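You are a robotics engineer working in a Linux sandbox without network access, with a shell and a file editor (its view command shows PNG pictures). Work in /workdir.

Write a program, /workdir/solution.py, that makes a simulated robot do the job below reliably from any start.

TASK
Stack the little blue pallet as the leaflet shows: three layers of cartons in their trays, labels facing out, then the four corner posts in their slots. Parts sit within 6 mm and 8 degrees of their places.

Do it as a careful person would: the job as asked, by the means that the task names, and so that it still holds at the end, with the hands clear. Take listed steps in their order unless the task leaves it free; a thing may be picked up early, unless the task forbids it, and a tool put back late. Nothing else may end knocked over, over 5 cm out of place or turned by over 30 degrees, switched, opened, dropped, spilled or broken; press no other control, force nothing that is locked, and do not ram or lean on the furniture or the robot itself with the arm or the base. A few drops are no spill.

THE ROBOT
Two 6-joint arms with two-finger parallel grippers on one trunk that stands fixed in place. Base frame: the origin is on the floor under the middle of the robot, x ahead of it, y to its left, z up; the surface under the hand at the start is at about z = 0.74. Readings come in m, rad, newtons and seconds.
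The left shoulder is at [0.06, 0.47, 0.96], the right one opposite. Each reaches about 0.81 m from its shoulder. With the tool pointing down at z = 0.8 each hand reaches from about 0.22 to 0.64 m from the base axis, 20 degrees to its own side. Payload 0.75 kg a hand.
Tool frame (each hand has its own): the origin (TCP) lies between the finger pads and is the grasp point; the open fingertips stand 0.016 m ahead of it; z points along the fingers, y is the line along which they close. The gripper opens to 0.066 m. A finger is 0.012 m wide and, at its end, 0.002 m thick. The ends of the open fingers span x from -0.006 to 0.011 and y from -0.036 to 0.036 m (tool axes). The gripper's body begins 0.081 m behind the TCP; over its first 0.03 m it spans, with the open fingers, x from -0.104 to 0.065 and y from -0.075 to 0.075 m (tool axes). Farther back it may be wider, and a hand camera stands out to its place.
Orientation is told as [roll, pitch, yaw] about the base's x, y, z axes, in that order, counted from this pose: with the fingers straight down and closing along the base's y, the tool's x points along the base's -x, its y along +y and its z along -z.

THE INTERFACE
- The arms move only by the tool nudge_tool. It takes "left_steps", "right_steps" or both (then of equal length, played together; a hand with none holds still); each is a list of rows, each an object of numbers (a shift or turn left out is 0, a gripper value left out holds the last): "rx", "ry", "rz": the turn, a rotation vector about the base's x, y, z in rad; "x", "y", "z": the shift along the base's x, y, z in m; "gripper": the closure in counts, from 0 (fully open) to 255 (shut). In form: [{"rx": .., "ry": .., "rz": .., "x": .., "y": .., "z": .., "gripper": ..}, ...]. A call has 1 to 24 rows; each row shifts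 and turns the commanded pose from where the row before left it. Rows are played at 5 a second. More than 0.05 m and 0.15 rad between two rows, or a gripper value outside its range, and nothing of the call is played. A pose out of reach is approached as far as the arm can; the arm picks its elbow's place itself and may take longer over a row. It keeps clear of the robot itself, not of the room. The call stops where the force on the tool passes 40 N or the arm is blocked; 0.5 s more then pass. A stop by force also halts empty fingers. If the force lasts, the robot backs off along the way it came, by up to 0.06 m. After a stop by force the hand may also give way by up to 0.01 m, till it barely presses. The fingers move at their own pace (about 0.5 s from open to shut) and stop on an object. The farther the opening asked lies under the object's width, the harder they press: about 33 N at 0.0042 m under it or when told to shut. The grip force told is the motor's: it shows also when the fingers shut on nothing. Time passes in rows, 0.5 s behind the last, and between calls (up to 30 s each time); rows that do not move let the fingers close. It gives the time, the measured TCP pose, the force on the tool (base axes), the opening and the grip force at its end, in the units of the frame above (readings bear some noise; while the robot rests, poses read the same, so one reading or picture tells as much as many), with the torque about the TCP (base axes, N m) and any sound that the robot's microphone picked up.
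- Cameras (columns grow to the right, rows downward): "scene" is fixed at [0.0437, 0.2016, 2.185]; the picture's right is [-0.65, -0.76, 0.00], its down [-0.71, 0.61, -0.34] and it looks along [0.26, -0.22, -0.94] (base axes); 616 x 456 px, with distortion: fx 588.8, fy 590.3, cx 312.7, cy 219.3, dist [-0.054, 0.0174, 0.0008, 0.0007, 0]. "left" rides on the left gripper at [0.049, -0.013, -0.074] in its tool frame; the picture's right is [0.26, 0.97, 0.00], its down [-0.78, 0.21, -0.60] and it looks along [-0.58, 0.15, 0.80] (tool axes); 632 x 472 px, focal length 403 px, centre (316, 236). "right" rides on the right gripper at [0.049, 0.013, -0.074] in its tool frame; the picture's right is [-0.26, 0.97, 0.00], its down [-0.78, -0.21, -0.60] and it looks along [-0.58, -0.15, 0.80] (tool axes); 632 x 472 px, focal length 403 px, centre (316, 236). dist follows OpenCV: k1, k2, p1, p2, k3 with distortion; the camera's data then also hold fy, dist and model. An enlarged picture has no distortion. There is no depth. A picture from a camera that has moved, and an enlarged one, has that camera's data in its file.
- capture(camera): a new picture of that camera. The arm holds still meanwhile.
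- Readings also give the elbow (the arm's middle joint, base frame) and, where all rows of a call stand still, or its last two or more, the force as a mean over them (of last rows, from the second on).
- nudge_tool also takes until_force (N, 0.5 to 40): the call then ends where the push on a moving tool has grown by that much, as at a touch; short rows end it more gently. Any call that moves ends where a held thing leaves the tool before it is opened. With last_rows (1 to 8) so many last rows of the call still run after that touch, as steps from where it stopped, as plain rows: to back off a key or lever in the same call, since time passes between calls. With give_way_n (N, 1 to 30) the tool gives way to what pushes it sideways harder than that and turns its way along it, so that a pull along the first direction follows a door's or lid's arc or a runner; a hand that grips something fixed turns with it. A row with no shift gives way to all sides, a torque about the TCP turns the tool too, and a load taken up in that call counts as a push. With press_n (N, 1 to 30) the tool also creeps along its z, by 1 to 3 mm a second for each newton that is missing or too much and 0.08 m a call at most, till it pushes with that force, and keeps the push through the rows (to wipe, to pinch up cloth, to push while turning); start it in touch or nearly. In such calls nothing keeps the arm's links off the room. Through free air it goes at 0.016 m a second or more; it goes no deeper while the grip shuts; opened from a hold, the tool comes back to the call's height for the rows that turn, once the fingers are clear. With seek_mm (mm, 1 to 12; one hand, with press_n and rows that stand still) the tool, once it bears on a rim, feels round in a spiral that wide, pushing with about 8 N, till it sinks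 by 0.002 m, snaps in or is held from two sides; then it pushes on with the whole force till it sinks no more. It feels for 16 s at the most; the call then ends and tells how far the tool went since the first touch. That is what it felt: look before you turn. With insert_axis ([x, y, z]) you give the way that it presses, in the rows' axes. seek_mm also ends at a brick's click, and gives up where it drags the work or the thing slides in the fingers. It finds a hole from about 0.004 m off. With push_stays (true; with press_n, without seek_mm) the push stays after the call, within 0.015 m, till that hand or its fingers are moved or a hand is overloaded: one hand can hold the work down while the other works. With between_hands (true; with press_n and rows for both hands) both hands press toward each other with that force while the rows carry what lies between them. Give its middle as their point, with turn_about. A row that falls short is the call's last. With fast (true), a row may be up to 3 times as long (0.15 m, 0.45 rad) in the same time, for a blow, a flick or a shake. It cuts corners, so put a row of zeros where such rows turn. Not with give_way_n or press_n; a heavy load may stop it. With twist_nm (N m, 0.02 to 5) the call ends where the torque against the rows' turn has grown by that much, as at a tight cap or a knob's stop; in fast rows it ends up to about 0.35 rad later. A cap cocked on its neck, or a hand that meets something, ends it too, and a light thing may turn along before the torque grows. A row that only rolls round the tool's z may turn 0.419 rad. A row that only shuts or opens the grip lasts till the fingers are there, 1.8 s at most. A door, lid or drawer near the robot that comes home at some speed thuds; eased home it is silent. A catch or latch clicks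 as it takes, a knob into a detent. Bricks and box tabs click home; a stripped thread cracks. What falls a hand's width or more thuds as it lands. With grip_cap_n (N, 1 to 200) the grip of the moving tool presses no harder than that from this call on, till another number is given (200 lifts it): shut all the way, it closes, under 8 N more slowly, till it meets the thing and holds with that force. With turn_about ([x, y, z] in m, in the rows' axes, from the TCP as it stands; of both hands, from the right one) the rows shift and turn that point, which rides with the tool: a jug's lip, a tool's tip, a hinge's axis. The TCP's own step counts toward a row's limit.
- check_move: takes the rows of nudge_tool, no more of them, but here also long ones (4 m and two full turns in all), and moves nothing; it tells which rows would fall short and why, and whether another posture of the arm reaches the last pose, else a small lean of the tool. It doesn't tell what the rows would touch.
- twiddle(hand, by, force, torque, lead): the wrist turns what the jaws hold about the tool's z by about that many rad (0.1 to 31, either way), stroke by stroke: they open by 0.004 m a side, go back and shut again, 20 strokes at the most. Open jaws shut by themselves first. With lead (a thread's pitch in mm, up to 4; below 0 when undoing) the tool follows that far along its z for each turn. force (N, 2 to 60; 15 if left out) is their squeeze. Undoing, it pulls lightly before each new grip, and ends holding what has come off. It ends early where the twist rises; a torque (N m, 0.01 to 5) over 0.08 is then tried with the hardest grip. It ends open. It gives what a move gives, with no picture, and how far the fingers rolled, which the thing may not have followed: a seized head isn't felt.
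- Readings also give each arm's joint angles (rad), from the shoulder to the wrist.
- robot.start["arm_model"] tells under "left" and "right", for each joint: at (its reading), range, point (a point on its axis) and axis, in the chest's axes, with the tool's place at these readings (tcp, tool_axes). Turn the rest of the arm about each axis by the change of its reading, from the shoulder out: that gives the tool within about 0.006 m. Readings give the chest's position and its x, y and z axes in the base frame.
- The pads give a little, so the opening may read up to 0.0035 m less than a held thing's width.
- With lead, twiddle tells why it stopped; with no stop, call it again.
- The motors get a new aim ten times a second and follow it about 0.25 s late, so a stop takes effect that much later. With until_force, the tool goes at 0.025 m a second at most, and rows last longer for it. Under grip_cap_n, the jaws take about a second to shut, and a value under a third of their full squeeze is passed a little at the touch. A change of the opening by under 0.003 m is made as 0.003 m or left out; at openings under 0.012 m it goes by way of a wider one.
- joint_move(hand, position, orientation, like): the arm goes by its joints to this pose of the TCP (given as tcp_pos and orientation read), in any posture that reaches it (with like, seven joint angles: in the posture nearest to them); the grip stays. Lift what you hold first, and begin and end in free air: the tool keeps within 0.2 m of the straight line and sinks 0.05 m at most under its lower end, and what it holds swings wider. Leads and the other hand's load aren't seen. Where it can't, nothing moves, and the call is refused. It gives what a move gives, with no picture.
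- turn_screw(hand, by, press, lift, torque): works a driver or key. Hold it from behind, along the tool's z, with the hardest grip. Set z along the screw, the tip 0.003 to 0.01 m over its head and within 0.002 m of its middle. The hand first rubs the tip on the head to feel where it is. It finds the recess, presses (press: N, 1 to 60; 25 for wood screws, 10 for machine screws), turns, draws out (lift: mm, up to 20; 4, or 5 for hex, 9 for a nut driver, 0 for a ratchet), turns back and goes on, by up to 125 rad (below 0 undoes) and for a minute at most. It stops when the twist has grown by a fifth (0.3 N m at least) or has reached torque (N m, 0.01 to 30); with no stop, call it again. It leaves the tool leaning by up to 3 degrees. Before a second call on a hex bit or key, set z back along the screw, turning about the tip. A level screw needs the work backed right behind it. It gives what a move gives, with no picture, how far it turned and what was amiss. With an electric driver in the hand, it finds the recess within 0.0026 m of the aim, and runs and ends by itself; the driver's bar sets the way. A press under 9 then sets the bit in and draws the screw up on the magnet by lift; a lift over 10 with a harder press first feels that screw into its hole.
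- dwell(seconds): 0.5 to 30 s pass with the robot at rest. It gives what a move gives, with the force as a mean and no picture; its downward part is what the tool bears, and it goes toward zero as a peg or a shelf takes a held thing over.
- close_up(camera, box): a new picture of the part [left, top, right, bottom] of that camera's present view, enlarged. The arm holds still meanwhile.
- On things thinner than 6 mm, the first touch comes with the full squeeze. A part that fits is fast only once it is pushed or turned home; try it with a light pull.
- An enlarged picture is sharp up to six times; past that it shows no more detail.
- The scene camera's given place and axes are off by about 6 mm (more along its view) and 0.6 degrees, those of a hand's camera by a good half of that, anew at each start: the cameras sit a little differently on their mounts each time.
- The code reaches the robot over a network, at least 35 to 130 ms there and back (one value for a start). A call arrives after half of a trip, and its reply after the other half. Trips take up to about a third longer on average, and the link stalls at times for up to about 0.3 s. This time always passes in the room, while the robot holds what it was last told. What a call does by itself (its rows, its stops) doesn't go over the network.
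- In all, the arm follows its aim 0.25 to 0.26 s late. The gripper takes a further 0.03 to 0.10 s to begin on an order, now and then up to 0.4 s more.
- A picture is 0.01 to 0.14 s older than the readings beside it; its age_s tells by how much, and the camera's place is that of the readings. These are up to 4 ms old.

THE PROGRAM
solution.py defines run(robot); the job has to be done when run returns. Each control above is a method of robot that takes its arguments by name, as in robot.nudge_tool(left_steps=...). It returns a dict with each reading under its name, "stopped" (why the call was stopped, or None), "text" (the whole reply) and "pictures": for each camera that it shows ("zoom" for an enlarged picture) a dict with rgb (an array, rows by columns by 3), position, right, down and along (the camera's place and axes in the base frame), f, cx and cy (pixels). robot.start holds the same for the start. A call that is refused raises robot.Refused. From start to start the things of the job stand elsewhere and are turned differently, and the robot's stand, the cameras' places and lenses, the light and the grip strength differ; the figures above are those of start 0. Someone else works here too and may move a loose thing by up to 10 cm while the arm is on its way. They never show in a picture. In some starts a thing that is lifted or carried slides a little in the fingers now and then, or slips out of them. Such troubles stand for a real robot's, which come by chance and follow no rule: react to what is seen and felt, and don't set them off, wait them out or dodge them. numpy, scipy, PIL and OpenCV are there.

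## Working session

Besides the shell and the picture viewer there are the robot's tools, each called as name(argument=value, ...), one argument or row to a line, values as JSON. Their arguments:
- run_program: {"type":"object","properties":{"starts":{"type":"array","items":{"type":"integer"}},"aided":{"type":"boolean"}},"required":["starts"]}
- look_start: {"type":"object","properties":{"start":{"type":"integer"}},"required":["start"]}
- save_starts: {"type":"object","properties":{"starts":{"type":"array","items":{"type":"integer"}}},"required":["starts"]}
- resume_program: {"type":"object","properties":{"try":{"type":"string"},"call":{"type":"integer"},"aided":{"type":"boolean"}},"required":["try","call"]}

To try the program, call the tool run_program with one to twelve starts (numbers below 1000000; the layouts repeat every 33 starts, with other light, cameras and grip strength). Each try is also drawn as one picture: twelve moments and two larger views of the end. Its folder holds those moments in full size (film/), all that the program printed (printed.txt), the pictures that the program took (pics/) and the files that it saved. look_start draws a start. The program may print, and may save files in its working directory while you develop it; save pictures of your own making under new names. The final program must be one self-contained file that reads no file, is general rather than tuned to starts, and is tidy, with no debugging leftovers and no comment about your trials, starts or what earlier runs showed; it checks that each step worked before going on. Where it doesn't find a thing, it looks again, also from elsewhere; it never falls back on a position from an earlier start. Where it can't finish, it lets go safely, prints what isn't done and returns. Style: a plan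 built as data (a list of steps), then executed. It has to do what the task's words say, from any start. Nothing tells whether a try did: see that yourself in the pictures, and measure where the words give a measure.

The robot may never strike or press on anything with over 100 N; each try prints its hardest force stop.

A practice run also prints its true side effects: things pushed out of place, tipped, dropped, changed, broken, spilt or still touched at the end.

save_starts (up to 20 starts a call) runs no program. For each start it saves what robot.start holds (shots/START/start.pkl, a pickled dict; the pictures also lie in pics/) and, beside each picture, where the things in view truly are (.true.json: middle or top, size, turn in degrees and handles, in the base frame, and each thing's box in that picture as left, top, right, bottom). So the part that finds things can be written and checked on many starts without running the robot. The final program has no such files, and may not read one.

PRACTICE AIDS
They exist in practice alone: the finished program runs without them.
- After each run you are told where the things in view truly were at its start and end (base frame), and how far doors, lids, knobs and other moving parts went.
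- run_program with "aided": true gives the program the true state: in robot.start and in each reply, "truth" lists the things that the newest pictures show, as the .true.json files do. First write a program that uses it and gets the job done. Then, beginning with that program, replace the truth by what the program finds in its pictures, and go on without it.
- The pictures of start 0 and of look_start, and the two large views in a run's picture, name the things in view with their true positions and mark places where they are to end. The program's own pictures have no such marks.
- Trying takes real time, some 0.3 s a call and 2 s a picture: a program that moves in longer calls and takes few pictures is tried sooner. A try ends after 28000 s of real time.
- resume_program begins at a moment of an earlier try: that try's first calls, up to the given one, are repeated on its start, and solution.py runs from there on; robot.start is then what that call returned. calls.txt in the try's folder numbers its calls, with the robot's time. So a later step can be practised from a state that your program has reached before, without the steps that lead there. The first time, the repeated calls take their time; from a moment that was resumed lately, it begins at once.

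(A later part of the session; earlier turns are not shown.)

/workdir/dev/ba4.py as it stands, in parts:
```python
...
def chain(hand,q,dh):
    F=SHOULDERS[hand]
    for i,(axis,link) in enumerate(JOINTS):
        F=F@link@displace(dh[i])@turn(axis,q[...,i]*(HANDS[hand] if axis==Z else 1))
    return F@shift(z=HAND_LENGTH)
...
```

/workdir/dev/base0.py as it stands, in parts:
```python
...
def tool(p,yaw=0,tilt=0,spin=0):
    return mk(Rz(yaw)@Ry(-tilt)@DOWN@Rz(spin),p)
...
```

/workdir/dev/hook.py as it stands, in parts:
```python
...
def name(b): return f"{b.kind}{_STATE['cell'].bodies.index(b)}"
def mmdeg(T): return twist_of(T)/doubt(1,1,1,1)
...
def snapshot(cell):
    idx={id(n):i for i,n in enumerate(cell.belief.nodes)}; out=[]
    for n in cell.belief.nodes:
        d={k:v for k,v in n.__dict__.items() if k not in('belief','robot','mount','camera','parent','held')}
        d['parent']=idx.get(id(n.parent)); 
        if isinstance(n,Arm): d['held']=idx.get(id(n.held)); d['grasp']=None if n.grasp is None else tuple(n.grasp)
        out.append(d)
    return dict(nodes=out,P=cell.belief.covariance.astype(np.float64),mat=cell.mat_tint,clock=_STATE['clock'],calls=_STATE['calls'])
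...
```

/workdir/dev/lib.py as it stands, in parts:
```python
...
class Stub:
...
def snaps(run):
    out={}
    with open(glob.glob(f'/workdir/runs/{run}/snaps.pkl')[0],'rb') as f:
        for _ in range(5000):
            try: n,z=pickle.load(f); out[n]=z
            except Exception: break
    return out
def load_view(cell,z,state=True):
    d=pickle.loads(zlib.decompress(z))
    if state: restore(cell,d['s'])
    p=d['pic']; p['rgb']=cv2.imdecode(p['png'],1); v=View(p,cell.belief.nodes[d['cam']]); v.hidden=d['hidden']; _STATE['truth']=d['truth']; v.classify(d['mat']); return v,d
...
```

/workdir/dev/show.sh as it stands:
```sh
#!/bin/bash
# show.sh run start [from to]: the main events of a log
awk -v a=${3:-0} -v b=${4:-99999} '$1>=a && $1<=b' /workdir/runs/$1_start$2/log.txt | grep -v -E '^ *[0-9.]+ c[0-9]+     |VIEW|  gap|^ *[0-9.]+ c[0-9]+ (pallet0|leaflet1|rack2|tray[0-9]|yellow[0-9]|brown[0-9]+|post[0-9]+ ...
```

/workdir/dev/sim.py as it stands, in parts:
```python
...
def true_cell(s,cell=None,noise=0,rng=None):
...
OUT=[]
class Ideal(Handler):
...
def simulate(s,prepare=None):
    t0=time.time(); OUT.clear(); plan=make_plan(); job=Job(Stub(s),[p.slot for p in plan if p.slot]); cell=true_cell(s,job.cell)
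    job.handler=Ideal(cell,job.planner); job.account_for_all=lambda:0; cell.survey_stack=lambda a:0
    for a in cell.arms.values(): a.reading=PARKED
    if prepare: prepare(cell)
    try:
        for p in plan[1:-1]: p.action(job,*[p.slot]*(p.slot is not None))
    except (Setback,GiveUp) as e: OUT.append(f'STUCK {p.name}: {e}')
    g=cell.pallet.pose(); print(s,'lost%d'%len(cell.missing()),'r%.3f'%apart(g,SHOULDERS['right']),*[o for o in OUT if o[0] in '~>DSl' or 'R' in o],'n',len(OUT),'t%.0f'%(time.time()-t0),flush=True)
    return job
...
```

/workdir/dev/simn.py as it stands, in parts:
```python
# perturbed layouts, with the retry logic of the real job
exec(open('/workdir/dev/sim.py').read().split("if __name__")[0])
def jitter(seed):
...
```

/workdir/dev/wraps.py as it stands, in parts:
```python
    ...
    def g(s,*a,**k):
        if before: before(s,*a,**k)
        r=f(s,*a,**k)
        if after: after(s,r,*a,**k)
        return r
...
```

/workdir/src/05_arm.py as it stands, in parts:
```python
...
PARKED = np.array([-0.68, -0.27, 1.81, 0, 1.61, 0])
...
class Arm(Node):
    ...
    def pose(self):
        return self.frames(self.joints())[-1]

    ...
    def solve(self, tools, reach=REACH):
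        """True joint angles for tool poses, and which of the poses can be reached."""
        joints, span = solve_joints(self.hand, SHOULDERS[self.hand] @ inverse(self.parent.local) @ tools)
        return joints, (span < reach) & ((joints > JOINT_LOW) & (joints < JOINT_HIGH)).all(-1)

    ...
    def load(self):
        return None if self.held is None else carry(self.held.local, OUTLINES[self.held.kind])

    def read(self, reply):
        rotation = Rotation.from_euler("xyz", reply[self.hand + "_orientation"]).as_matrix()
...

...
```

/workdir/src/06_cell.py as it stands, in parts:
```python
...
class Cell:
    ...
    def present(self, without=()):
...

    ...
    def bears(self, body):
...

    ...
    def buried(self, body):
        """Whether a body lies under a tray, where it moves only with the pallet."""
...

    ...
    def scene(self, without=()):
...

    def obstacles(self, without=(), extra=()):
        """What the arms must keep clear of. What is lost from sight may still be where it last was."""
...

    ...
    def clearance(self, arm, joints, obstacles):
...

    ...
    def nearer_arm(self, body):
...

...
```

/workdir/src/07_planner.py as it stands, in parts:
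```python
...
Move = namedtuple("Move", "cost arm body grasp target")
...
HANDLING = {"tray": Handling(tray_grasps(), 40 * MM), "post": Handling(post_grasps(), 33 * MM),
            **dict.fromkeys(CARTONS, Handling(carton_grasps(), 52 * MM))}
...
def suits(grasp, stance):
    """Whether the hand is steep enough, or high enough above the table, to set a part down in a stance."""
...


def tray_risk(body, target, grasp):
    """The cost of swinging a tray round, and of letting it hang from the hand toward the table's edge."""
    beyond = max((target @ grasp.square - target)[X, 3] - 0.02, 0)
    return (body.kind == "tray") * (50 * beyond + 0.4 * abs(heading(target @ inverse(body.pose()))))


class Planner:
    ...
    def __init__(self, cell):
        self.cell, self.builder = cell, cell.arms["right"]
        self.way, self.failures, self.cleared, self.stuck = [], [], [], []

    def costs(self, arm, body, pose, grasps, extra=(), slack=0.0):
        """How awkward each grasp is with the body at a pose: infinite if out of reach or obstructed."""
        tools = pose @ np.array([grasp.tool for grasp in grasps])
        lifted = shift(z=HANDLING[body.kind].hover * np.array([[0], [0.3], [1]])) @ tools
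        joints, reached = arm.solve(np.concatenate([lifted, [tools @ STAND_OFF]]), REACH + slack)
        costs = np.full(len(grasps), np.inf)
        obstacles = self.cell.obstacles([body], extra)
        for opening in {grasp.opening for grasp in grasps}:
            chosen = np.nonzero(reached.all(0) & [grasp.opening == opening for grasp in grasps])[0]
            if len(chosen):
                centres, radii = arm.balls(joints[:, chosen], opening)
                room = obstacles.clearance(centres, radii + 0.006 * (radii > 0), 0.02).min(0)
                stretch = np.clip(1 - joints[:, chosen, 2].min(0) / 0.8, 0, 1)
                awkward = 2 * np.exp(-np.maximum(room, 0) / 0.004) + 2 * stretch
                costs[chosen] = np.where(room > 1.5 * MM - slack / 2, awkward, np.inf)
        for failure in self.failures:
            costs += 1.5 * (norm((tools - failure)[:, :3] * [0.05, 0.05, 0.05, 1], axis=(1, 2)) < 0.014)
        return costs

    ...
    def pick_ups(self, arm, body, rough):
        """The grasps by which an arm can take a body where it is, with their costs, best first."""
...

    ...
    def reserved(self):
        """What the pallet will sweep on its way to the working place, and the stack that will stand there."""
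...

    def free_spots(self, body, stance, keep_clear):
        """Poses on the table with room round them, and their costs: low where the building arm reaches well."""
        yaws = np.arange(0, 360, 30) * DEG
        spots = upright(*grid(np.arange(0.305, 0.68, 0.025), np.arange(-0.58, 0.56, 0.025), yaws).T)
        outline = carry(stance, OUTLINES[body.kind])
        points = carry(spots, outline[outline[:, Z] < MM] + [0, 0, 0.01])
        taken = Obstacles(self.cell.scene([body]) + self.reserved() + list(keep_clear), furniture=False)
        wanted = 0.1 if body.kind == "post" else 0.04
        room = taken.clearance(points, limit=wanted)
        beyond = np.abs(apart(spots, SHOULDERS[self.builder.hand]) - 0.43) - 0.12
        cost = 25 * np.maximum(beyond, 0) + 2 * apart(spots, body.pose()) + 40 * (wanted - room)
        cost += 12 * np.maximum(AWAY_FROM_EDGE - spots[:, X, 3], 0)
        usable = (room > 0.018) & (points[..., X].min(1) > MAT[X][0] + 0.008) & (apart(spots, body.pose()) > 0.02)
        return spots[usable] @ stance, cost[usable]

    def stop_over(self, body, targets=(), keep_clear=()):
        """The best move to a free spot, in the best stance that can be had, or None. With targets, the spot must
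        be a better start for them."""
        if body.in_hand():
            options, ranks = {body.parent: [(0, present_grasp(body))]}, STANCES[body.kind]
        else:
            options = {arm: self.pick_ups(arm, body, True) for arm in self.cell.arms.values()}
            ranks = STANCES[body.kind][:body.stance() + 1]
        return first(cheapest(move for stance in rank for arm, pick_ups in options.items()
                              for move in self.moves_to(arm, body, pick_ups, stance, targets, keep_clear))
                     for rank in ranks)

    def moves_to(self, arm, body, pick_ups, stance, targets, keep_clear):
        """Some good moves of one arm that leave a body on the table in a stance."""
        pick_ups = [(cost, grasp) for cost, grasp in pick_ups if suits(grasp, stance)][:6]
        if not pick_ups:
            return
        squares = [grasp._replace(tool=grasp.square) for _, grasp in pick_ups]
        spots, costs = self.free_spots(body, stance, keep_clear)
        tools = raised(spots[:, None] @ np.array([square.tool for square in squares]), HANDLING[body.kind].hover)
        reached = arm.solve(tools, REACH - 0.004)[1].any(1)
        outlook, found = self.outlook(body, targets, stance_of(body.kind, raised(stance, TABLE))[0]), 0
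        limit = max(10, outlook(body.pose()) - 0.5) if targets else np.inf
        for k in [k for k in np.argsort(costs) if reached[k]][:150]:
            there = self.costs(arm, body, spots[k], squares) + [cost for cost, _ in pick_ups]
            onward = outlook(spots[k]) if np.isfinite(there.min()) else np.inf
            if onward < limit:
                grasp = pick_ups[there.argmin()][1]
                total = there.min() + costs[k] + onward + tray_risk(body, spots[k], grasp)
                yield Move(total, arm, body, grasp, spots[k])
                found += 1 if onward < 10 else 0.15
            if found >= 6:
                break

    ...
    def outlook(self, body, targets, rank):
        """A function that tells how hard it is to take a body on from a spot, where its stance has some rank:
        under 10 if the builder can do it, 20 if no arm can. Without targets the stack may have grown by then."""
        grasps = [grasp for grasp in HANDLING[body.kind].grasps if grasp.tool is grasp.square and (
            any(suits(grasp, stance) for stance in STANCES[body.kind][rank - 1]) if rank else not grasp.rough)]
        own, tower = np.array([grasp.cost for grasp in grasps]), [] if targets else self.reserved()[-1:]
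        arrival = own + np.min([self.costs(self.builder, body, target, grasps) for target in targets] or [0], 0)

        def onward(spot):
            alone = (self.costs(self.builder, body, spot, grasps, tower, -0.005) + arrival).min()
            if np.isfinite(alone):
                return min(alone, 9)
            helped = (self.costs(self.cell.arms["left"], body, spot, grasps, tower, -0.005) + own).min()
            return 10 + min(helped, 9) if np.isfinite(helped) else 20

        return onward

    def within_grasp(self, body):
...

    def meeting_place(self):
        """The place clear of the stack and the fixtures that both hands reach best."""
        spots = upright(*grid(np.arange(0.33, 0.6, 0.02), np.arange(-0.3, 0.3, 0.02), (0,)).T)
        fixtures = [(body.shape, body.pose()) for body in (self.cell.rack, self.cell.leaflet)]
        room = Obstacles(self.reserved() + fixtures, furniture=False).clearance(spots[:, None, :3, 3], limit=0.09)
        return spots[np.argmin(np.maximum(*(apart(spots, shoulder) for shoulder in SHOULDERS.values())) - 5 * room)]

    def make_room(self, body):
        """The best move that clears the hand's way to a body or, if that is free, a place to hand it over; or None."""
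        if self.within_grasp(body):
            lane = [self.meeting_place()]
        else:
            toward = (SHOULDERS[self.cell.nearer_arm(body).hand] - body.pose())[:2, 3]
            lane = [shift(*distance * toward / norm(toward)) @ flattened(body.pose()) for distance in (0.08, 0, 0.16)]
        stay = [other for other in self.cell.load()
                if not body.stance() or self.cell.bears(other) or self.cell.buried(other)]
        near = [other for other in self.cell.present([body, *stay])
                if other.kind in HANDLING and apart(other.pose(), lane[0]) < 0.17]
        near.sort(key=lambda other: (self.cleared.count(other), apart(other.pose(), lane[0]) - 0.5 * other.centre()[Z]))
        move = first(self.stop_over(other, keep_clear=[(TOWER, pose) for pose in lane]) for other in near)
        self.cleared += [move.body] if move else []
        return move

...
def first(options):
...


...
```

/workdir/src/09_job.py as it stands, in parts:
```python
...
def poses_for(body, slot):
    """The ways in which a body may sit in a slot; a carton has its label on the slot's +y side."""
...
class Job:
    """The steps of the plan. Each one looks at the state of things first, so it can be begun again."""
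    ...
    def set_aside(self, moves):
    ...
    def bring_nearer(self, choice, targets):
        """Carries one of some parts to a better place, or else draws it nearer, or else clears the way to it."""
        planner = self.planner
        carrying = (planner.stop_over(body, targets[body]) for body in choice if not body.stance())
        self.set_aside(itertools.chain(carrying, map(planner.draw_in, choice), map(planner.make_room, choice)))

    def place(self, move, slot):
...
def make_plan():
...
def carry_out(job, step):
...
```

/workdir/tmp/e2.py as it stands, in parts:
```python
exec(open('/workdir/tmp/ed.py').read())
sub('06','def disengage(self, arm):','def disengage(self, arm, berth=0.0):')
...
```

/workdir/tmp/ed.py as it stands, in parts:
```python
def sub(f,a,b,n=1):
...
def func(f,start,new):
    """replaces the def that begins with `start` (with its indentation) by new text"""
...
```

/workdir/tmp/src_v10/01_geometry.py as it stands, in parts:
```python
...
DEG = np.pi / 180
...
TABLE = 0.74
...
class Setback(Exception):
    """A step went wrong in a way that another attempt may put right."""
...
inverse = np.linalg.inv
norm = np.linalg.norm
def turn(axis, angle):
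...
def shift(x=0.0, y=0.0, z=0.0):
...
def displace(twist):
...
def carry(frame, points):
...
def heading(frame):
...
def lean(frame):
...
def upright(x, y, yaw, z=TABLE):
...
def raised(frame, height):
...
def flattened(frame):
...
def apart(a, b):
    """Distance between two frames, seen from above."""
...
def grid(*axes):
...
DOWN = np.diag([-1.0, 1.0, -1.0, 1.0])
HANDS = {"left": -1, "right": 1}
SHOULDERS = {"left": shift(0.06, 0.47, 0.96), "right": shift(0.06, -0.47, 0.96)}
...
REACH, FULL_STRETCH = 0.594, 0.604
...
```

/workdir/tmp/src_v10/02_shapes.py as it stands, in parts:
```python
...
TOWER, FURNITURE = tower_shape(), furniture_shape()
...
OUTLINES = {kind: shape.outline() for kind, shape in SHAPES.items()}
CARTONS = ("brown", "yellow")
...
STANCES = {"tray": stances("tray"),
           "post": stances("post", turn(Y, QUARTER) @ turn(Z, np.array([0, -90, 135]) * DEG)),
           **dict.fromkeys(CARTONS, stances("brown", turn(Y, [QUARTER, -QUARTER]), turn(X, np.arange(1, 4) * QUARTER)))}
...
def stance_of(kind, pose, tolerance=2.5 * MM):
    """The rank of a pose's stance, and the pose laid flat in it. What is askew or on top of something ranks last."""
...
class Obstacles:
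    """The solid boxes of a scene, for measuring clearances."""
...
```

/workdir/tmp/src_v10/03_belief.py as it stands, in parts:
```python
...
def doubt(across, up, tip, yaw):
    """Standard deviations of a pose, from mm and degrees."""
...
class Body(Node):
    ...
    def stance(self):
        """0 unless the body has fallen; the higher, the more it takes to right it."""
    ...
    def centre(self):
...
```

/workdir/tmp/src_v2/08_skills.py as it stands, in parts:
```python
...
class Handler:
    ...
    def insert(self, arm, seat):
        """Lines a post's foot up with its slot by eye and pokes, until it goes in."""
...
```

```bash
cd /workdir; W=170 dev/show.sh 034 3663 | grep -vE "^ *[0-9.]+ c[0-9]+   " | tail -32; echo; W=170 dev/show.sh 034 3700 | grep -vE "^ *[0-9.]+ c[0-9]+   "| tail -28
```

```text
 433.8 c226 PICK left tray3 [0.61 0.12] tilt 24 
 458.2 c234 SETDOWN [0.58 0.02]
 467.1 c242 PICK right tray3 [0.58 0.02] tilt 36 
 525.1 c277 PICK right tray3 [ 0.38 -0.08] tilt 0 
 566.4 c303 STEP carton 1 of layer 2
 566.4 c304 PICK right yellow9 [ 0.48 -0.25] tilt 0 
 603.3 c326 STEP carton 2 of layer 2
 603.3 c327 PICK right yellow7 [ 0.41 -0.36] tilt 0 
 639.2 c347 STEP carton 3 of layer 2
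 639.2 c348 PICK right yellow6 [ 0.37 -0.46] tilt 0 
 680.6 c372 STEP carton 4 of layer 2
 680.6 c373 DRAG right yellow8 [ 758.06 -389.97] [-39.    67.55] tilt 35
 701.4 c382 DRAGGED [ 727.5  -334.35]
 701.4 c383 PICK right yellow8 [ 0.73 -0.33] tilt 32 ROUGH
 717.1 c391 SETDOWN [ 0.58 -0.33]
 717.1 c391 SETBACK the hand has no room with the yellow held like this
 717.9 c392 SETDOWN [ 0.58 -0.33]
 734.7 c404 PICK right yellow8 [ 0.59 -0.33] tilt 0 
 772.8 c425 STEP tray 3
 772.8 c426 PICK left brown11 [0.46 0.09] tilt 0 
 796.2 c434 SETDOWN [0.48 0.07]
 805.8 c442 PICK left brown11 [0.48 0.07] tilt 12 
 817.7 c447 SETDOWN [0.51 0.07]
 826.9 c455 SETBACK no hand can take the part
 844.3 c461 SETBACK no hand can take the part
 853.9 c466 SETBACK no hand can take the part
 860.0 c469 SETBACK no hand can take the part
 865.1 c472 SETBACK no hand can take the part
 870.1 c475 SETBACK no hand can take the part
 875.2 c478 SETBACK no hand can take the part
 883.5 c483 SETBACK no hand can take the part
 901.2 c489 SUMMARY t0.9 b1.1 b0.5 b2.3 b2.9 t1.2 y1.2 y1.5 y1.2 y1.5 - - - - - - - - -

 709.0 c402 PICK left tray5 [0.54 0.55] tilt 0 
 723.6 c408 SETDOWN [0.38 0.15]
 733.9 c416 PICK right tray5 [0.38 0.14] tilt 24 
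 781.1 c446 PICK right tray5 [ 0.36 -0.07] tilt 0 
 809.5 c466 STEP carton 1 of layer 3
 809.5 c467 PICK left brown13 [0.42 0.34] tilt 0 
 826.1 c473 SETDOWN [0.33 0.1 ]
 835.6 c481 PICK right brown13 [0.33 0.09] tilt 12 
 871.8 c502 STEP carton 2 of layer 3
 871.8 c503 PICK left brown10 [0.31 0.36] tilt 0 
 891.8 c510 SETDOWN [0.33 0.1 ]
 905.2 c519 PICK right brown10 [0.33 0.09] tilt 12 
 943.8 c540 STEP carton 3 of layer 3
 943.8 c541 PICK left brown14 [0.66 0.3 ] tilt 12 ROUGH
 961.2 c548 SETDOWN [0.38 0.1 ]
 970.7 c556 PICK left brown14 [0.38 0.1 ] tilt 0 
 982.4 c562 SETDOWN [0.33 0.1 ]
 991.5 c570 PICK right brown14 [0.33 0.09] tilt 12 
1028.3 c591 STEP carton 4 of layer 3
1028.3 c592 SETBACK no hand can take the part
1032.9 c595 SETBACK no hand can take the part
1037.5 c598 SETBACK no hand can take the part
1042.2 c601 SETBACK no hand can take the part
1047.0 c604 SETBACK no hand can take the part
1051.7 c607 SETBACK no hand can take the part
1056.1 c610 SETBACK no hand can take the part
1061.2 c613 SETBACK no hand can take the part
1071.1 c616 SUMMARY t0.7 b1.3 b2.1 b0.4 b1.4 t0.5 y1.8 y2.6 y1.0 y1.5 t0.7 b1.1 b1.1 b0.8 - - - - -
```

View /workdir/runs/034_start3663/film.png

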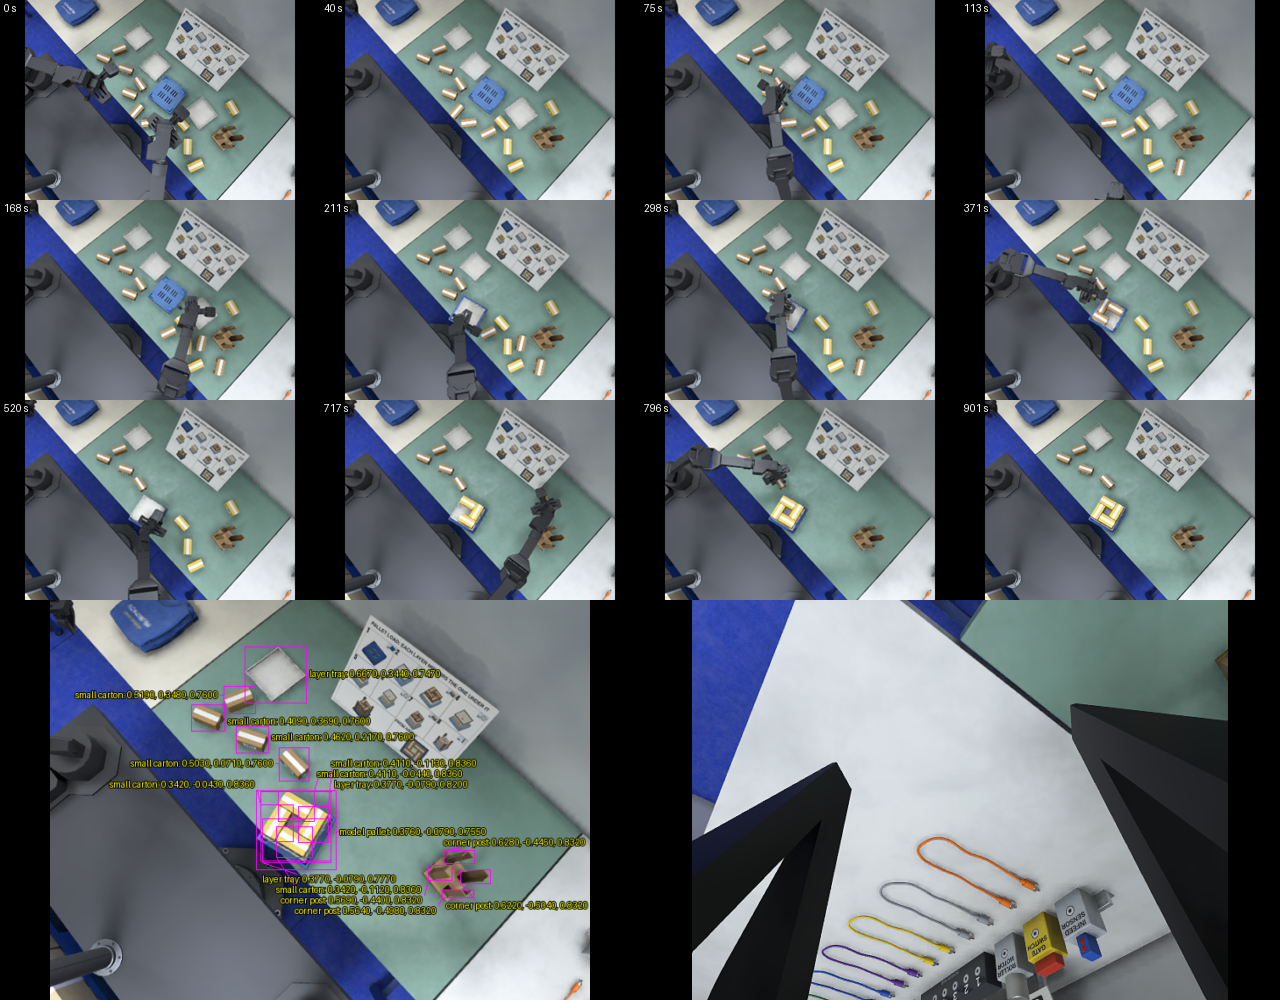

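View /workdir/runs/034_start3700/film.png

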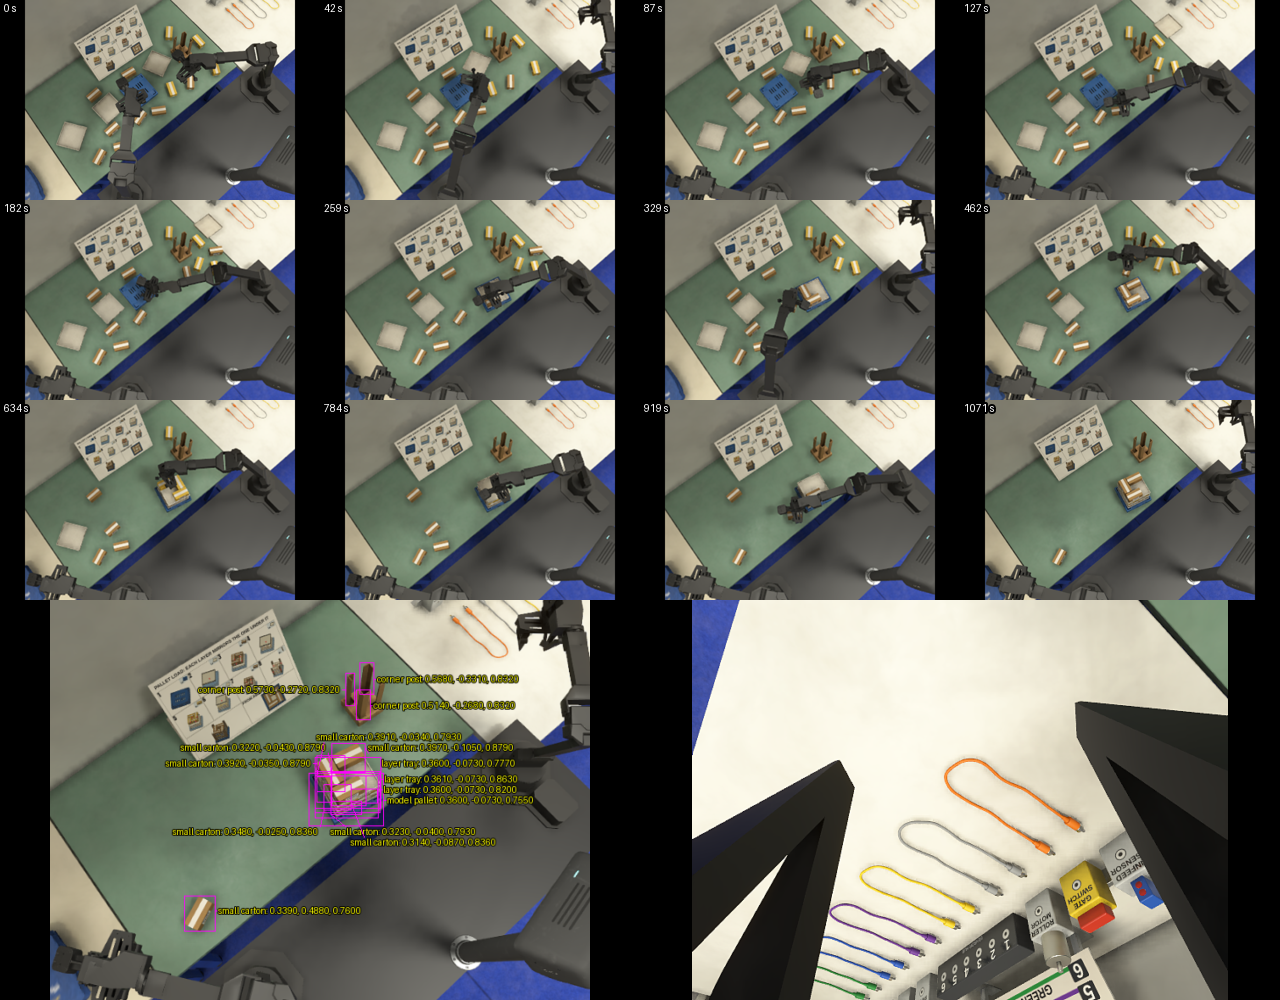

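```bash
cd /workdir; cat > tmp/x2.py <<'EOF'
exec(open('/workdir/dev/lib.py').read())
log=lambda *a:None
def setup(run,n=None):
    global job,cell,p,plan
    S=snaps(run); plan=make_plan(); job=Job(Stub(int(run.split('start')[1])),[s.slot for s in plan if s.slot]); cell=job.cell; _STATE['cell']=cell
    v,d=load_view(cell,S[n or max(S)]); p=job.planner
if __name__=='__main__':
  for run,step in (('034_start3663','tray 3'),('034_start3700','carton 4 of layer 3')):
    setup(run); slot=[s.slot for s in plan if s.name==step][0]
    body=[b for b in cell.present(cell.load()) if b.kind==slot.kind][0]
    targets=[cell.pallet.pose()@q for q in poses_for(body,slot)]
    print(run,name(body),body.centre(),'label',body.label,'pallet',cell.pallet.centre(),heading(cell.pallet.pose())/DEG,'targets',[t[:3,3] for t in targets][:1])
    for a in cell.arms.values(): print(a.hand,'base',mmdeg(inverse(SHOULDERS[a.hand])@a.parent.local))
    grasps=[g for g in HANDLING[body.kind].grasps if not g.rough]
    arr=np.min([p.costs(p.builder,body,t,grasps) for t in targets],0); print('arrival finite',np.isfinite(arr).sum(),len(grasps))
    print('  tilts of arrival',sorted({round(lean(g.tool@DOWN)/DEG) for g,a in zip(grasps,arr) if np.isfinite(a)}))
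    L=cell.arms['left']; pu=p.pick_ups(L,body,True); print('left pickups',len(pu),[(round(c,1),round(lean(g.tool@DOWN)/DEG),g.rough) for c,g in pu[:8]])
    st=STANCES[body.kind][0][0]; spots,costs=p.free_spots(body,st,()); out=p.outlook(body,targets,0); print('now',out(body.pose()),'spots',len(spots))
    sq=[g._replace(tool=g.square) for c,g in pu if suits(g,st)]
    tools=raised(spots[:,None]@np.array([g.tool for g in sq[:6]]),HANDLING[body.kind].hover); reached=L.solve(tools,REACH-.004)[1].any(1)
    order=[k for k in np.argsort(costs) if reached[k]]; print('reached',len(order))
    res=[]
    for i,k in enumerate(order[:600]):
        there=p.costs(L,body,spots[k],sq[:6]).min(); o=out(spots[k]); res.append((i,there,o,*spots[k][:2,3],heading(spots[k])/DEG))
    res=np.array(res); print('first150: there ok',np.isfinite(res[:150,1]).sum(),'onward<10',(res[:150,2]<10).sum(),'both',(np.isfinite(res[:,1])&(res[:,2]<10)).sum())
    print(np.round(res[res[:,2]<10][:12],2))
    # everything
    tools=raised(spots[:,None]@np.array([g.tool for g in sq]),HANDLING[body.kind].hover); reached=L.solve(tools,REACH-.004)[1].any(1)
    order=[k for k in np.argsort(costs) if reached[k]][:500]
    res=np.array([(i,p.costs(L,body,spots[k],sq).min(),o,*spots[k][:2,3],heading(spots[k])/DEG) for i,k in enumerate(order) if (o:=out(spots[k]))<10])
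    print('all grasps',len(res)); print(np.round(res[:12],2))
EOF
python tmp/x2.py; grep -nE "^(REACH|AWAY|TOWER|MAT|FULL)|REACH,|TOWER =" src/*.py
```

```text
034_start3663 tray4 [0.67 0.34 0.75] label 0.0 pallet [ 0.38 -0.08  0.75] 105.98082750768528 targets [array([ 0.38, -0.08,  0.86])]
left base [-5.98 -1.87  0.81  0.22  0.56 -0.01]
right base [-2.19 -0.66  1.43 -0.01 -0.28 -0.  ]
arrival finite 352 352
  tilts of arrival [0, 12, 24, 36, 48]
left pickups 99 [(np.float64(0.5), 0, False), (np.float64(0.5), 0, False), (np.float64(0.7), 12, False), (np.float64(0.7), 12, False), (np.float64(0.7), 12, False), (np.float64(0.7), 12, False), (np.float64(0.9), 12, False), (np.float64(1.2), 12, False)]
now 10.487581247679888 spots 2096
reached 522
first150: there ok 148 onward<10 0 both 0
[]
all grasps 36
[[  0.      inf   1.07   0.58  -0.1  -90.  ]
 [  1.      inf   1.07   0.58  -0.1    0.  ]
 [  2.      inf   1.82   0.61  -0.1   30.  ]
 [  3.      inf   1.82   0.61  -0.1  -60.  ]
 [  4.      inf   1.16   0.58  -0.08 -90.  ]
 [  5.      inf   1.16   0.58  -0.08   0.  ]
 [  6.      inf   2.1    0.61  -0.08  30.  ]
 [  7.      inf   2.1    0.61  -0.08 -60.  ]
 [  8.      inf   0.81   0.58  -0.1   30.  ]
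 [  9.      inf   0.81   0.58  -0.1  -60.  ]
 [ 10.      inf   1.12   0.58  -0.08  30.  ]
 [ 11.      inf   1.12   0.58  -0.08 -60.  ]]
034_start3700 brown16 [0.34 0.49 0.76] label -2.404377372957497 pallet [ 0.36 -0.07  0.75] 77.551439007857 targets [array([ 0.33, -0.11,  0.86])]
left base [-3.07 -2.99  0.46  0.31  0.28 -0.01]
right base [-3.02  0.83  1.02 -0.22 -0.49  0.  ]
arrival finite 17 126
  tilts of arrival [0, 12, 24, 36]
left pickups 433 [(np.float64(0.0), 0, np.False_), (np.float64(0.0), 0, np.False_), (np.float64(0.3), 12, np.False_), (np.float64(0.3), 12, np.False_), (np.float64(0.3), 12, np.False_), (np.float64(0.3), 12, np.False_), (np.float64(0.3), 0, np.False_), (np.float64(0.3), 0, np.False_)]
now 10.01594705624727 spots 6222
reached 3052
first150: there ok 126 onward<10 0 both 9
[[ 233.      0.02    3.81    0.36    0.15 -150.  ]
 [ 234.      0.02    2.29    0.36    0.15 -120.  ]
 [ 241.      0.02    2.06    0.33    0.15 -120.  ]
 [ 262.      0.02    3.15    0.3     0.15  -90.  ]
 [ 326.      0.02    3.8     0.38    0.17 -120.  ]
 [ 333.      0.02    3.63    0.36    0.17 -120.  ]
 [ 379.      0.02    3.64    0.33    0.17 -120.  ]
 [ 493.      0.02    3.88    0.33    0.2  -120.  ]
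 [ 504.      0.02    3.85    0.3     0.2   -90.  ]]
all grasps 31
[[  2.      inf   1.65   0.53  -0.13 120.  ]
 [  3.      inf   1.48   0.53  -0.13 -60.  ]
 [  4.      inf   1.42   0.51  -0.13 -60.  ]
 [  5.      inf   2.98   0.51  -0.13 120.  ]
 [  6.      inf   1.05   0.51  -0.13 -30.  ]
 [  7.      inf   2.16   0.51  -0.13 150.  ]
 [  8.      inf   1.3    0.33  -0.25 120.  ]
 [  9.      inf   1.05   0.33  -0.25 -60.  ]
 [ 11.      inf   3.04   0.53  -0.1  -30.  ]
 [ 14.      inf   2.25   0.38  -0.23 120.  ]
 [ 15.      inf   1.05   0.38  -0.23 -60.  ]
 [ 16.      inf   2.25   0.36  -0.23 120.  ]]
src/01_geometry.py:23:MAT = ((0.26, 0.93), (-0.60, 0.60))
src/01_geometry.py:24:AWAY_FROM_EDGE = 0.4
src/01_geometry.py:137:REACH, FULL_STRETCH = 0.594, 0.604
src/02_shapes.py:125:TOWER, FURNITURE = tower_shape(), furniture_shape()
```

```bash
cd /workdir; cat > tmp/x3.py <<'EOF'
exec(open('/workdir/tmp/x2.py').read().split("if __name__")[0])
setup('034_start3663'); slot=[s.slot for s in plan if s.name=='tray 3'][0]
body=[b for b in cell.present(cell.load()) if b.kind==slot.kind][0]
print(p.meeting_place()[:2,3], TOWER.low, TOWER.high)
lane=[p.meeting_place()]
for o in cell.present(cell.load()):
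    if o.kind in HANDLING and apart(o.pose(),lane[0])<.3:
        t=time.time(); m=p.stop_over(o,keep_clear=[(TOWER,q) for q in lane]); print(name(o),o.centre(),apart(o.pose(),lane[0]),m and (m.arm.hand,m.target[:2,3],m.cost),time.time()-t)
t=time.time(); 
for _ in range(20): p.costs(p.builder,body,upright(.5,0,0),HANDLING['tray'].grasps)
print((time.time()-t)/20)
t=time.time(); T=upright(*grid(np.arange(.3,.6,.01),np.arange(-.2,.2,.01),(0,)).T)[:,None]@np.array([g.tool for g in HANDLING['tray'].grasps]); p.builder.solve(T); print(T.shape,time.time()-t)
EOF
python tmp/x3.py; cat src/01_geometry.py | sed -n 1,30p; sed -n '/^def solve_joints/,/^$/p' src/01_geometry.py; sed -n '/^class Obstacles/,/^class /p' src/02_shapes.py; sed -n '/^def tower_shape/,/^def /p' src/02_shapes.py
```

```text
[0.33 0.08] [[-0.08 -0.08  0.  ]] [[0.08 0.08 0.18]]
brown11 [0.5  0.07 0.76] 0.17519109920573933 ('left', array([0.48, 0.07]), np.float64(14.261690565441757)) 0.5454471111297607
brown14 [0.46 0.22 0.76] 0.19133040223502634 ('left', array([0.41, 0.22]), np.float64(15.706472938704025)) 0.49617743492126465
0.0190879225730896
(1200, 352, 4, 4) 0.46096181869506836
"""Stack the model pallet: three trays of four cartons each, then the four corner posts.

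One running estimate holds the joint offsets of both arms, the mounts of the cameras and the pose
of every part. Each picture corrects it by matching the edges of known shapes, and every move is
planned and checked against it. The job itself is a list of steps, built in `make_plan`.
"""
import contextlib
import functools
import itertools
from collections import namedtuple

import cv2
import numpy as np
from scipy.linalg import eigh
from scipy.ndimage import gaussian_filter, maximum_filter
from scipy.spatial.transform import Rotation

MM = 0.001
DEG = np.pi / 180
QUARTER = np.pi / 2
X, Y, Z = range(3)
TABLE = 0.74
MAT = ((0.26, 0.93), (-0.60, 0.60))
AWAY_FROM_EDGE = 0.4
RANDOM = np.random.default_rng(0)


class Setback(Exception):
    """A step went wrong in a way that another attempt may put right."""

def solve_joints(hand, tool):
    """Joint angles with the elbow up, and how far the wrist then is from the shoulder."""
    sign = HANDS[hand]
    wrist = tool[..., :3, 3] - HAND_LENGTH * tool[..., :3, 2] - SHOULDERS[hand][:3, 3]
    span = norm(wrist, axis=-1)
    bend = np.arccos(np.clip((span ** 2 - UPPER_ARM ** 2 - FOREARM ** 2) / (2 * UPPER_ARM * FOREARM), -1, 1))
    waist = np.arctan2(wrist[..., 1], wrist[..., 0])
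    shoulder = (np.arctan2(norm(wrist[..., :2], axis=-1), wrist[..., 2]) - ELBOW_BEND
                - np.arctan2(FOREARM * np.sin(bend), UPPER_ARM + FOREARM * np.cos(bend)))
    elbow = bend + ELBOW_BEND
    rest = turn(Y, -shoulder - elbow) @ turn(Z, -waist) @ tool
    joints = [sign * waist, shoulder, elbow, sign * np.arctan2(rest[..., 1, 2], rest[..., 0, 2]),
              np.arccos(np.clip(rest[..., 2, 2], -1, 1)), sign * np.arctan2(rest[..., 2, 1], -rest[..., 2, 0])]
    return np.stack(joints, -1), span

class Obstacles:
    """The solid boxes of a scene, for measuring clearances."""

    def __init__(self, scene, furniture=True):
        frames, halves = [], []
        for shape, pose in [(FURNITURE, shift())] * furniture + list(scene):
            for low, high in zip(shape.low[shape.solid], shape.high[shape.solid]):
                frames.append(pose @ shape.mount @ shift(*(low + high) / 2))
                halves.append((high - low) / 2)
        self.frames, self.halves = np.reshape(frames, (-1, 4, 4)), np.reshape(halves, (-1, 3))

    def clearance(self, points, radii=0.0, limit=0.05):
        """Least distance from each set of balls (..., ball, xyz) to any box, up to a limit."""
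        columns, radii = points.reshape(-1, 3).T.copy(), np.broadcast_to(radii, points.shape[:-1]).ravel()
        least = np.full(len(radii), limit)
        extents = (np.abs(self.frames[:, :3, :3]) @ self.halves[..., None]) + limit + radii.max(initial=0)
        for frame, half, extent in zip(self.frames, self.halves, extents):
            near = np.nonzero(np.abs(columns[X] - frame[X, 3]) < extent[X])[0]
            for axis in (Y, Z):
                near = near[np.abs(columns[axis, near] - frame[axis, 3]) < extent[axis]]
            if len(near):
                beyond = np.abs(frame[:3, :3].T @ (columns[:, near] - frame[:3, 3:])) - half[:, None]
                distance = norm(np.maximum(beyond, 0), axis=0) + np.minimum(beyond.max(0), 0)
                least[near] = np.minimum(least[near], distance - radii[near])
        return least.reshape(points.shape[:-1]).min(-1)
def tower_shape():
    """The room that the finished stack takes up."""
    shape = Shape(4)
    shape.box((-77, -77, 0), (77, 77, SLOT_FLOOR + POST_LENGTH), "wood")
    return shape


def furniture_shape():
```

```bash
cd /workdir; cp -r src tmp/src_v11; cat > tmp/e3.py <<'EOF'
exec(open('/workdir/tmp/ed.py').read())
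sub('07','self.way, self.failures, self.cleared, self.stuck = [], [], [], []','self.way, self.failures, self.cleared, self.stuck, self.overlooked = [], [], [], [], []')
sub('07','obstacles = self.cell.obstacles([body], extra)','obstacles = self.cell.obstacles([body, *self.overlooked], extra)')
sub('07','''        taken = Obstacles(self.cell.scene([body]) + self.reserved() + list(keep_clear), furniture=False)
''','''        scene = self.cell.scene([body, *self.overlooked]) + self.reserved() + list(keep_clear)
''')
sub('07','room = taken.clearance(points, limit=wanted)','room = Obstacles(scene, furniture=False).clearance(points, limit=wanted)')
sub('07','''                              for move in self.moves_to(arm, body, pick_ups, stance, targets, keep_clear))
                     for rank in ranks)
''','''                              for move in self.moves_to(arm, body, pick_ups, stance, targets, keep_clear, breadth))
                     for rank in ranks for breadth in (1, 8))
''')
func('07','    def moves_to(','''    def moves_to(self, arm, body, pick_ups, stance, targets, keep_clear, breadth):
        """Some good moves of one arm that leave a body on the table in a stance, from a search of some breadth."""
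        pick_ups = [(cost, grasp) for cost, grasp in pick_ups if suits(grasp, stance)][:6 * breadth]
        if not pick_ups:
            return
        squares = [grasp._replace(tool=grasp.square) for _, grasp in pick_ups]
        spots, costs = self.free_spots(body, stance, keep_clear)
        outlook, found = self.outlook(body, targets, stance_of(body.kind, raised(stance, TABLE))[0]), 0
        limit = max(10, outlook(body.pose()) - 0.5) if targets else np.inf
        reached = in_reach(arm, body, spots, squares)
        if limit == 10:
            fine = [grasp for grasp in HANDLING[body.kind].grasps if not grasp.rough]
            arriving = list(itertools.compress(fine, np.isfinite(self.arrivals(body, targets, fine))))
            reached[reached] = in_reach(self.builder, body, spots[reached], arriving)
        for k in [k for k in np.argsort(costs) if reached[k]][:150 * breadth]:
            there = self.costs(arm, body, spots[k], squares) + [cost for cost, _ in pick_ups]
            onward = outlook(spots[k]) if np.isfinite(there.min()) else np.inf
            if onward < limit:
                grasp = pick_ups[there.argmin()][1]
                total = there.min() + costs[k] + onward + tray_risk(body, spots[k], grasp)
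                yield Move(total, arm, body, grasp, spots[k])
                found += 1 if onward < 10 else 0.15
            if found >= 6:
                break

    def arrivals(self, body, targets, grasps):
        """How awkward each grasp is for the builder at the best of some targets, if there are any."""
        return np.min([self.costs(self.builder, body, target, grasps) for target in targets] or [0], 0)
''')
sub('07','arrival = own + np.min([self.costs(self.builder, body, target, grasps) for target in targets] or [0], 0)','arrival = own + self.arrivals(body, targets, grasps)')
sub('07','''def tray_risk(''','''def in_reach(arm, body, spots, grasps):
    """At which of many spots an arm can hold a body by at least one of some grasps."""
    tools, hover = np.reshape([grasp.tool for grasp in grasps], (-1, 4, 4)), HANDLING[body.kind].hover
    return np.concatenate([arm.solve(raised(some[:, None] @ tools, hover), REACH - 0.004)[1].any(1)
                           for some in np.array_split(spots, len(spots) * len(tools) // 50000 + 1)])


def lane(pose, hands, distances):
    """Places on the way from a pose toward some hands' shoulders."""
    ways = [(SHOULDERS[hand] - pose)[:2, 3] for hand in hands]
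    return [shift(*distance * way / norm(way)) @ flattened(pose) for distance in distances for way in ways]


def tray_risk(''')
func('07','    def meeting_place(','''    def meeting_place(self, body, targets):
        """Where a body would be left on its way to some targets if no other loose part were about, or None."""
        self.overlooked = [other for other in self.cell.present() if other.parent is None and other.kind in HANDLING]
        try:
            move = self.stop_over(body, targets)
        finally:
            self.overlooked = []
        return None if move is None else move.target
''')
func('07','    def make_room(','''    def make_room(self, body, targets):
        """The best move that clears a place to hand a body over, or else the hand's way to it; or None."""
        lanes = [lane(body.pose(), [self.cell.nearer_arm(body).hand], (0.08, 0, 0.16))]
        meeting = self.meeting_place(body, targets) if self.within_grasp(body) and not body.stance() else None
        if meeting is not None:
            lanes.insert(0, lane(meeting, HANDS, (0, 0.06)))
        move = first(self.clearing(body, places) for places in lanes)
        self.cleared += [move.body] if move else []
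        return move

    def clearing(self, body, places):
        """The best move that takes another part away from some places, the first of which matters most; or None."""
        stay = [other for other in self.cell.load()
                if not body.stance() or self.cell.bears(other) or self.cell.buried(other)]
        near = {other: apart(other.pose(), places[0]) for other in self.cell.present([body, *stay])
                if other.kind in HANDLING and apart(other.pose(), places[0]) < 0.17}
        order = sorted(near, key=lambda other: (self.cleared.count(other), near[other] - 0.5 * other.centre()[Z]))
        return first(self.stop_over(other, keep_clear=[(TOWER, pose) for pose in places]) for other in order)
''')
sub('09','''        self.set_aside(itertools.chain(carrying, map(planner.draw_in, choice), map(planner.make_room, choice)))
''','''        clearing = (planner.make_room(body, targets[body]) for body in choice)
        self.set_aside(itertools.chain(carrying, map(planner.draw_in, choice), clearing))
''')
EOF
python tmp/e3.py; grep -n "make_room\|meeting" dev/*.py
cat > dev/simr.py <<'EOF'
# continue a logged run from its last state with ideal handling
exec(open('/workdir/dev/sim.py').read().split("if __name__")[0])
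def resume(run,n=None):
    t0=time.time(); OUT.clear(); S=snaps(run); plan=make_plan(); job=Job(Stub(int(run.split('start')[1])),[s.slot for s in plan if s.slot]); cell=job.cell; _STATE['cell']=cell
    load_view(cell,S[n or max(S)]); job.handler=Ideal(cell,job.planner); job.account_for_all=lambda:0; cell.survey_stack=lambda a:0; job.recover=lambda:OUT.append('Setback')
    put=job.handler.put
    def put2(arm,parent,pose,mark): put(arm,parent,pose,mark); OUT[-1]+='(%.2f,%.2f)'%tuple(pose[:2,3])*(parent is None)
    job.handler.put=put2
    for a in cell.arms.values(): a.reading=PARKED
    for b in cell.bodies:
        if b.kind in CARTONS: b.label=3*np.sign(b.label or 1); b.colour=b.upside=3; b.strayed=False
    try:
        for p in plan[1+bool(cell.load()):-1]: carry_out(job,p)
    except (Setback,GiveUp) as e: OUT.append(f'STUCK {p.name}: {e}')
    print(run,*OUT,'t%.0f'%(time.time()-t0),flush=True)
for r in sys.argv[1:]: resume(r)
EOF
timeout 250 python dev/simr.py 034_start3663 & timeout 250 python dev/simr.py 034_start3700 033_start3459; wait
```

```text
dev/exp_drop.py:28:        if move is None: log('NO RIGHTING'); move=job.planner.make_room([b for b in job.cell.astray() if b.stance()][0])
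034_start3700 ~lb16(0.33,0.15) rb16 rp19 rp18 rp20 rp21 t2
033_start3459 ~rb10(0.38,-0.58) > > rt3 rb17 rb10 rb13 ~lb15(0.33,0.02) rb15 ~lt4(0.53,0.05) rt4 ry6 ry8 ry7 ry9 ~lt5(0.53,0.05) rt5 ~lb14(0.36,0.02) rb14 ~lb11(0.36,0.02) rb11 ~lb16(0.36,0.02) rb16 ~lb12(0.33,0.02) rb12 rp19 rp21 ~rp20R(0.56,-0.50) rp20 ~rp18R(0.61,-0.53) rp18 t7
034_start3663 ~ry8(0.46,-0.23) ~ry9(0.41,-0.33) ~ry7(0.56,-0.28) ~ry6(0.41,-0.43) rt3 ry8 ry9 ry7 ry6 ~lb14(0.53,0.17) ~lt4(0.38,0.12) rt4 ~lb11(0.30,0.07) rb11 ~lb14(0.30,0.07) rb14 ~lb13(0.30,0.07) rb13 ~lb16(0.30,0.07) rb16 rp19 rp20 ~rp18R(0.58,-0.30) rp18 ~rp21R(0.46,-0.58) rp21 t11
```

```bash
cd /workdir; cat > dev/simq.py <<'EOF'
# perturbed layouts with sloppy handling
exec(open('/workdir/dev/simn.py').read().split("if __name__")[0])
def free(cell,b,p,m=.004):
    pts=carry(p,OUTLINES[b.kind])
    return Obstacles(cell.scene([b]),furniture=False).clearance(pts)>m and pts[:,0].min()>.255 and pts[:,1].min()>-.68 and pts[:,1].max()<.64 and pts[:,0].max()<.85
class Sloppy(Ideal):
    def pick(s,arm,b,g):
        r=s.rng
        if b.parent is None and b.kind!='post' and r.random()<.06:
            for _ in range(30):
                a=r.uniform(0,7); p=shift(*r.uniform(.03,.1)*np.array([np.cos(a),np.sin(a)]))@b.local@turn(Z,r.normal(0,.5))
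                if free(s.cell,b,p):
                    b.local=p; b.strayed=True; OUT.append('M'+name(b)); raise Setback('moved')
        Ideal.pick(s,arm,b,g)
    def set_down(s,arm,spot):
        r=s.rng; Ideal.set_down(s,arm,shift(*r.normal(0,.003,2)+[0,-.003])@spot@turn(Z,r.normal(0,2)*DEG)); OUT[-1]+='(%.2f,%.2f)'%tuple(spot[:2,3])
    def drag(s,st):
        r=s.rng; Ideal.drag(s,st); L=norm((st.tools[-1]-st.tools[0])[:3,3])
        for _ in range(10):
            p=shift(*r.normal(0,.035*L,2))@st.body.local@turn(Z,r.normal(0,60*L)*DEG)
            if free(s.cell,st.body,p,.001): st.body.local=p; break
def simulate3(s,seed):
    t0=time.time(); OUT.clear(); plan=make_plan(); job=Job(Stub(s),[p.slot for p in plan if p.slot]); cell=true_cell(s,job.cell); rng=np.random.default_rng(seed+7777)
    job.handler=Sloppy(cell,job.planner); job.handler.rng=rng; job.account_for_all=lambda:0; cell.survey_stack=lambda a:0; job.recover=lambda:OUT.append('s'); cell.read_label=lambda b:True
    for a in cell.arms.values():
        a.reading=PARKED; a.parent.local=a.parent.local@displace(rng.standard_normal(6)*doubt(4,1,.35,.05))
    jitter(seed*2)(cell)
    try:
        for p in plan[1:-1]: carry_out(job,p)
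    except (Setback,GiveUp) as e:
        OUT.append(f'STUCK {p.name}: {e}'); pickle.dump(snapshot(cell),open(f'/workdir/tmp/stuck_{s}_{seed}.pkl','wb'))
    n=sum(o[0] in '~rlD>' for o in OUT)
    print(s,seed,'n',n,'t%.0f'%(time.time()-t0),*(OUT if n>42 or 'STUCK' in OUT[-1] or len(sys.argv)>2 else [o for o in OUT if o[0] in 'DS']),flush=True)
    return job
if __name__=='__main__':
    for s,seed in eval(sys.argv[1]): simulate3(s,seed)
EOF
timeout 330 python dev/simq.py "[(s%33,1000+s) for s in range(0,66,2)]" > tmp/sa.txt 2>&1 &
cd /workdir; timeout 330 python dev/simq.py "[(s%33,2000+s) for s in range(1,66,2)]" > tmp/sb.txt 2>&1; wait; cat tmp/sa.txt tmp/sb.txt | cut -c1-900 | awk '{ if (NF>5) print; else printf "%s:%s:%s ", $1,$4,$5 }'
```

```text
Traceback:call:last):   File "/workdir/dev/simq.py", line 2, in <module>
exec(open('/workdir/dev/simn.py').read().split("if:: ~~~~^^^^^^^^^^^^^^^^^^^^^^^^^^^^^^^^^^^^^^^^^^^^^^^^^^^^^^^^^^^^^:: File:2: exec(open('/workdir/dev/sim.py').read().split(":: ^:: SyntaxError: unterminated string literal (detected at line 2)
Traceback:call:last):   File "/workdir/dev/simq.py", line 2, in <module>
exec(open('/workdir/dev/simn.py').read().split("if:: ~~~~^^^^^^^^^^^^^^^^^^^^^^^^^^^^^^^^^^^^^^^^^^^^^^^^^^^^^^^^^^^^^:: File:2: exec(open('/workdir/dev/sim.py').read().split(":: ^:: SyntaxError: unterminated string literal (detected at line 2)
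```

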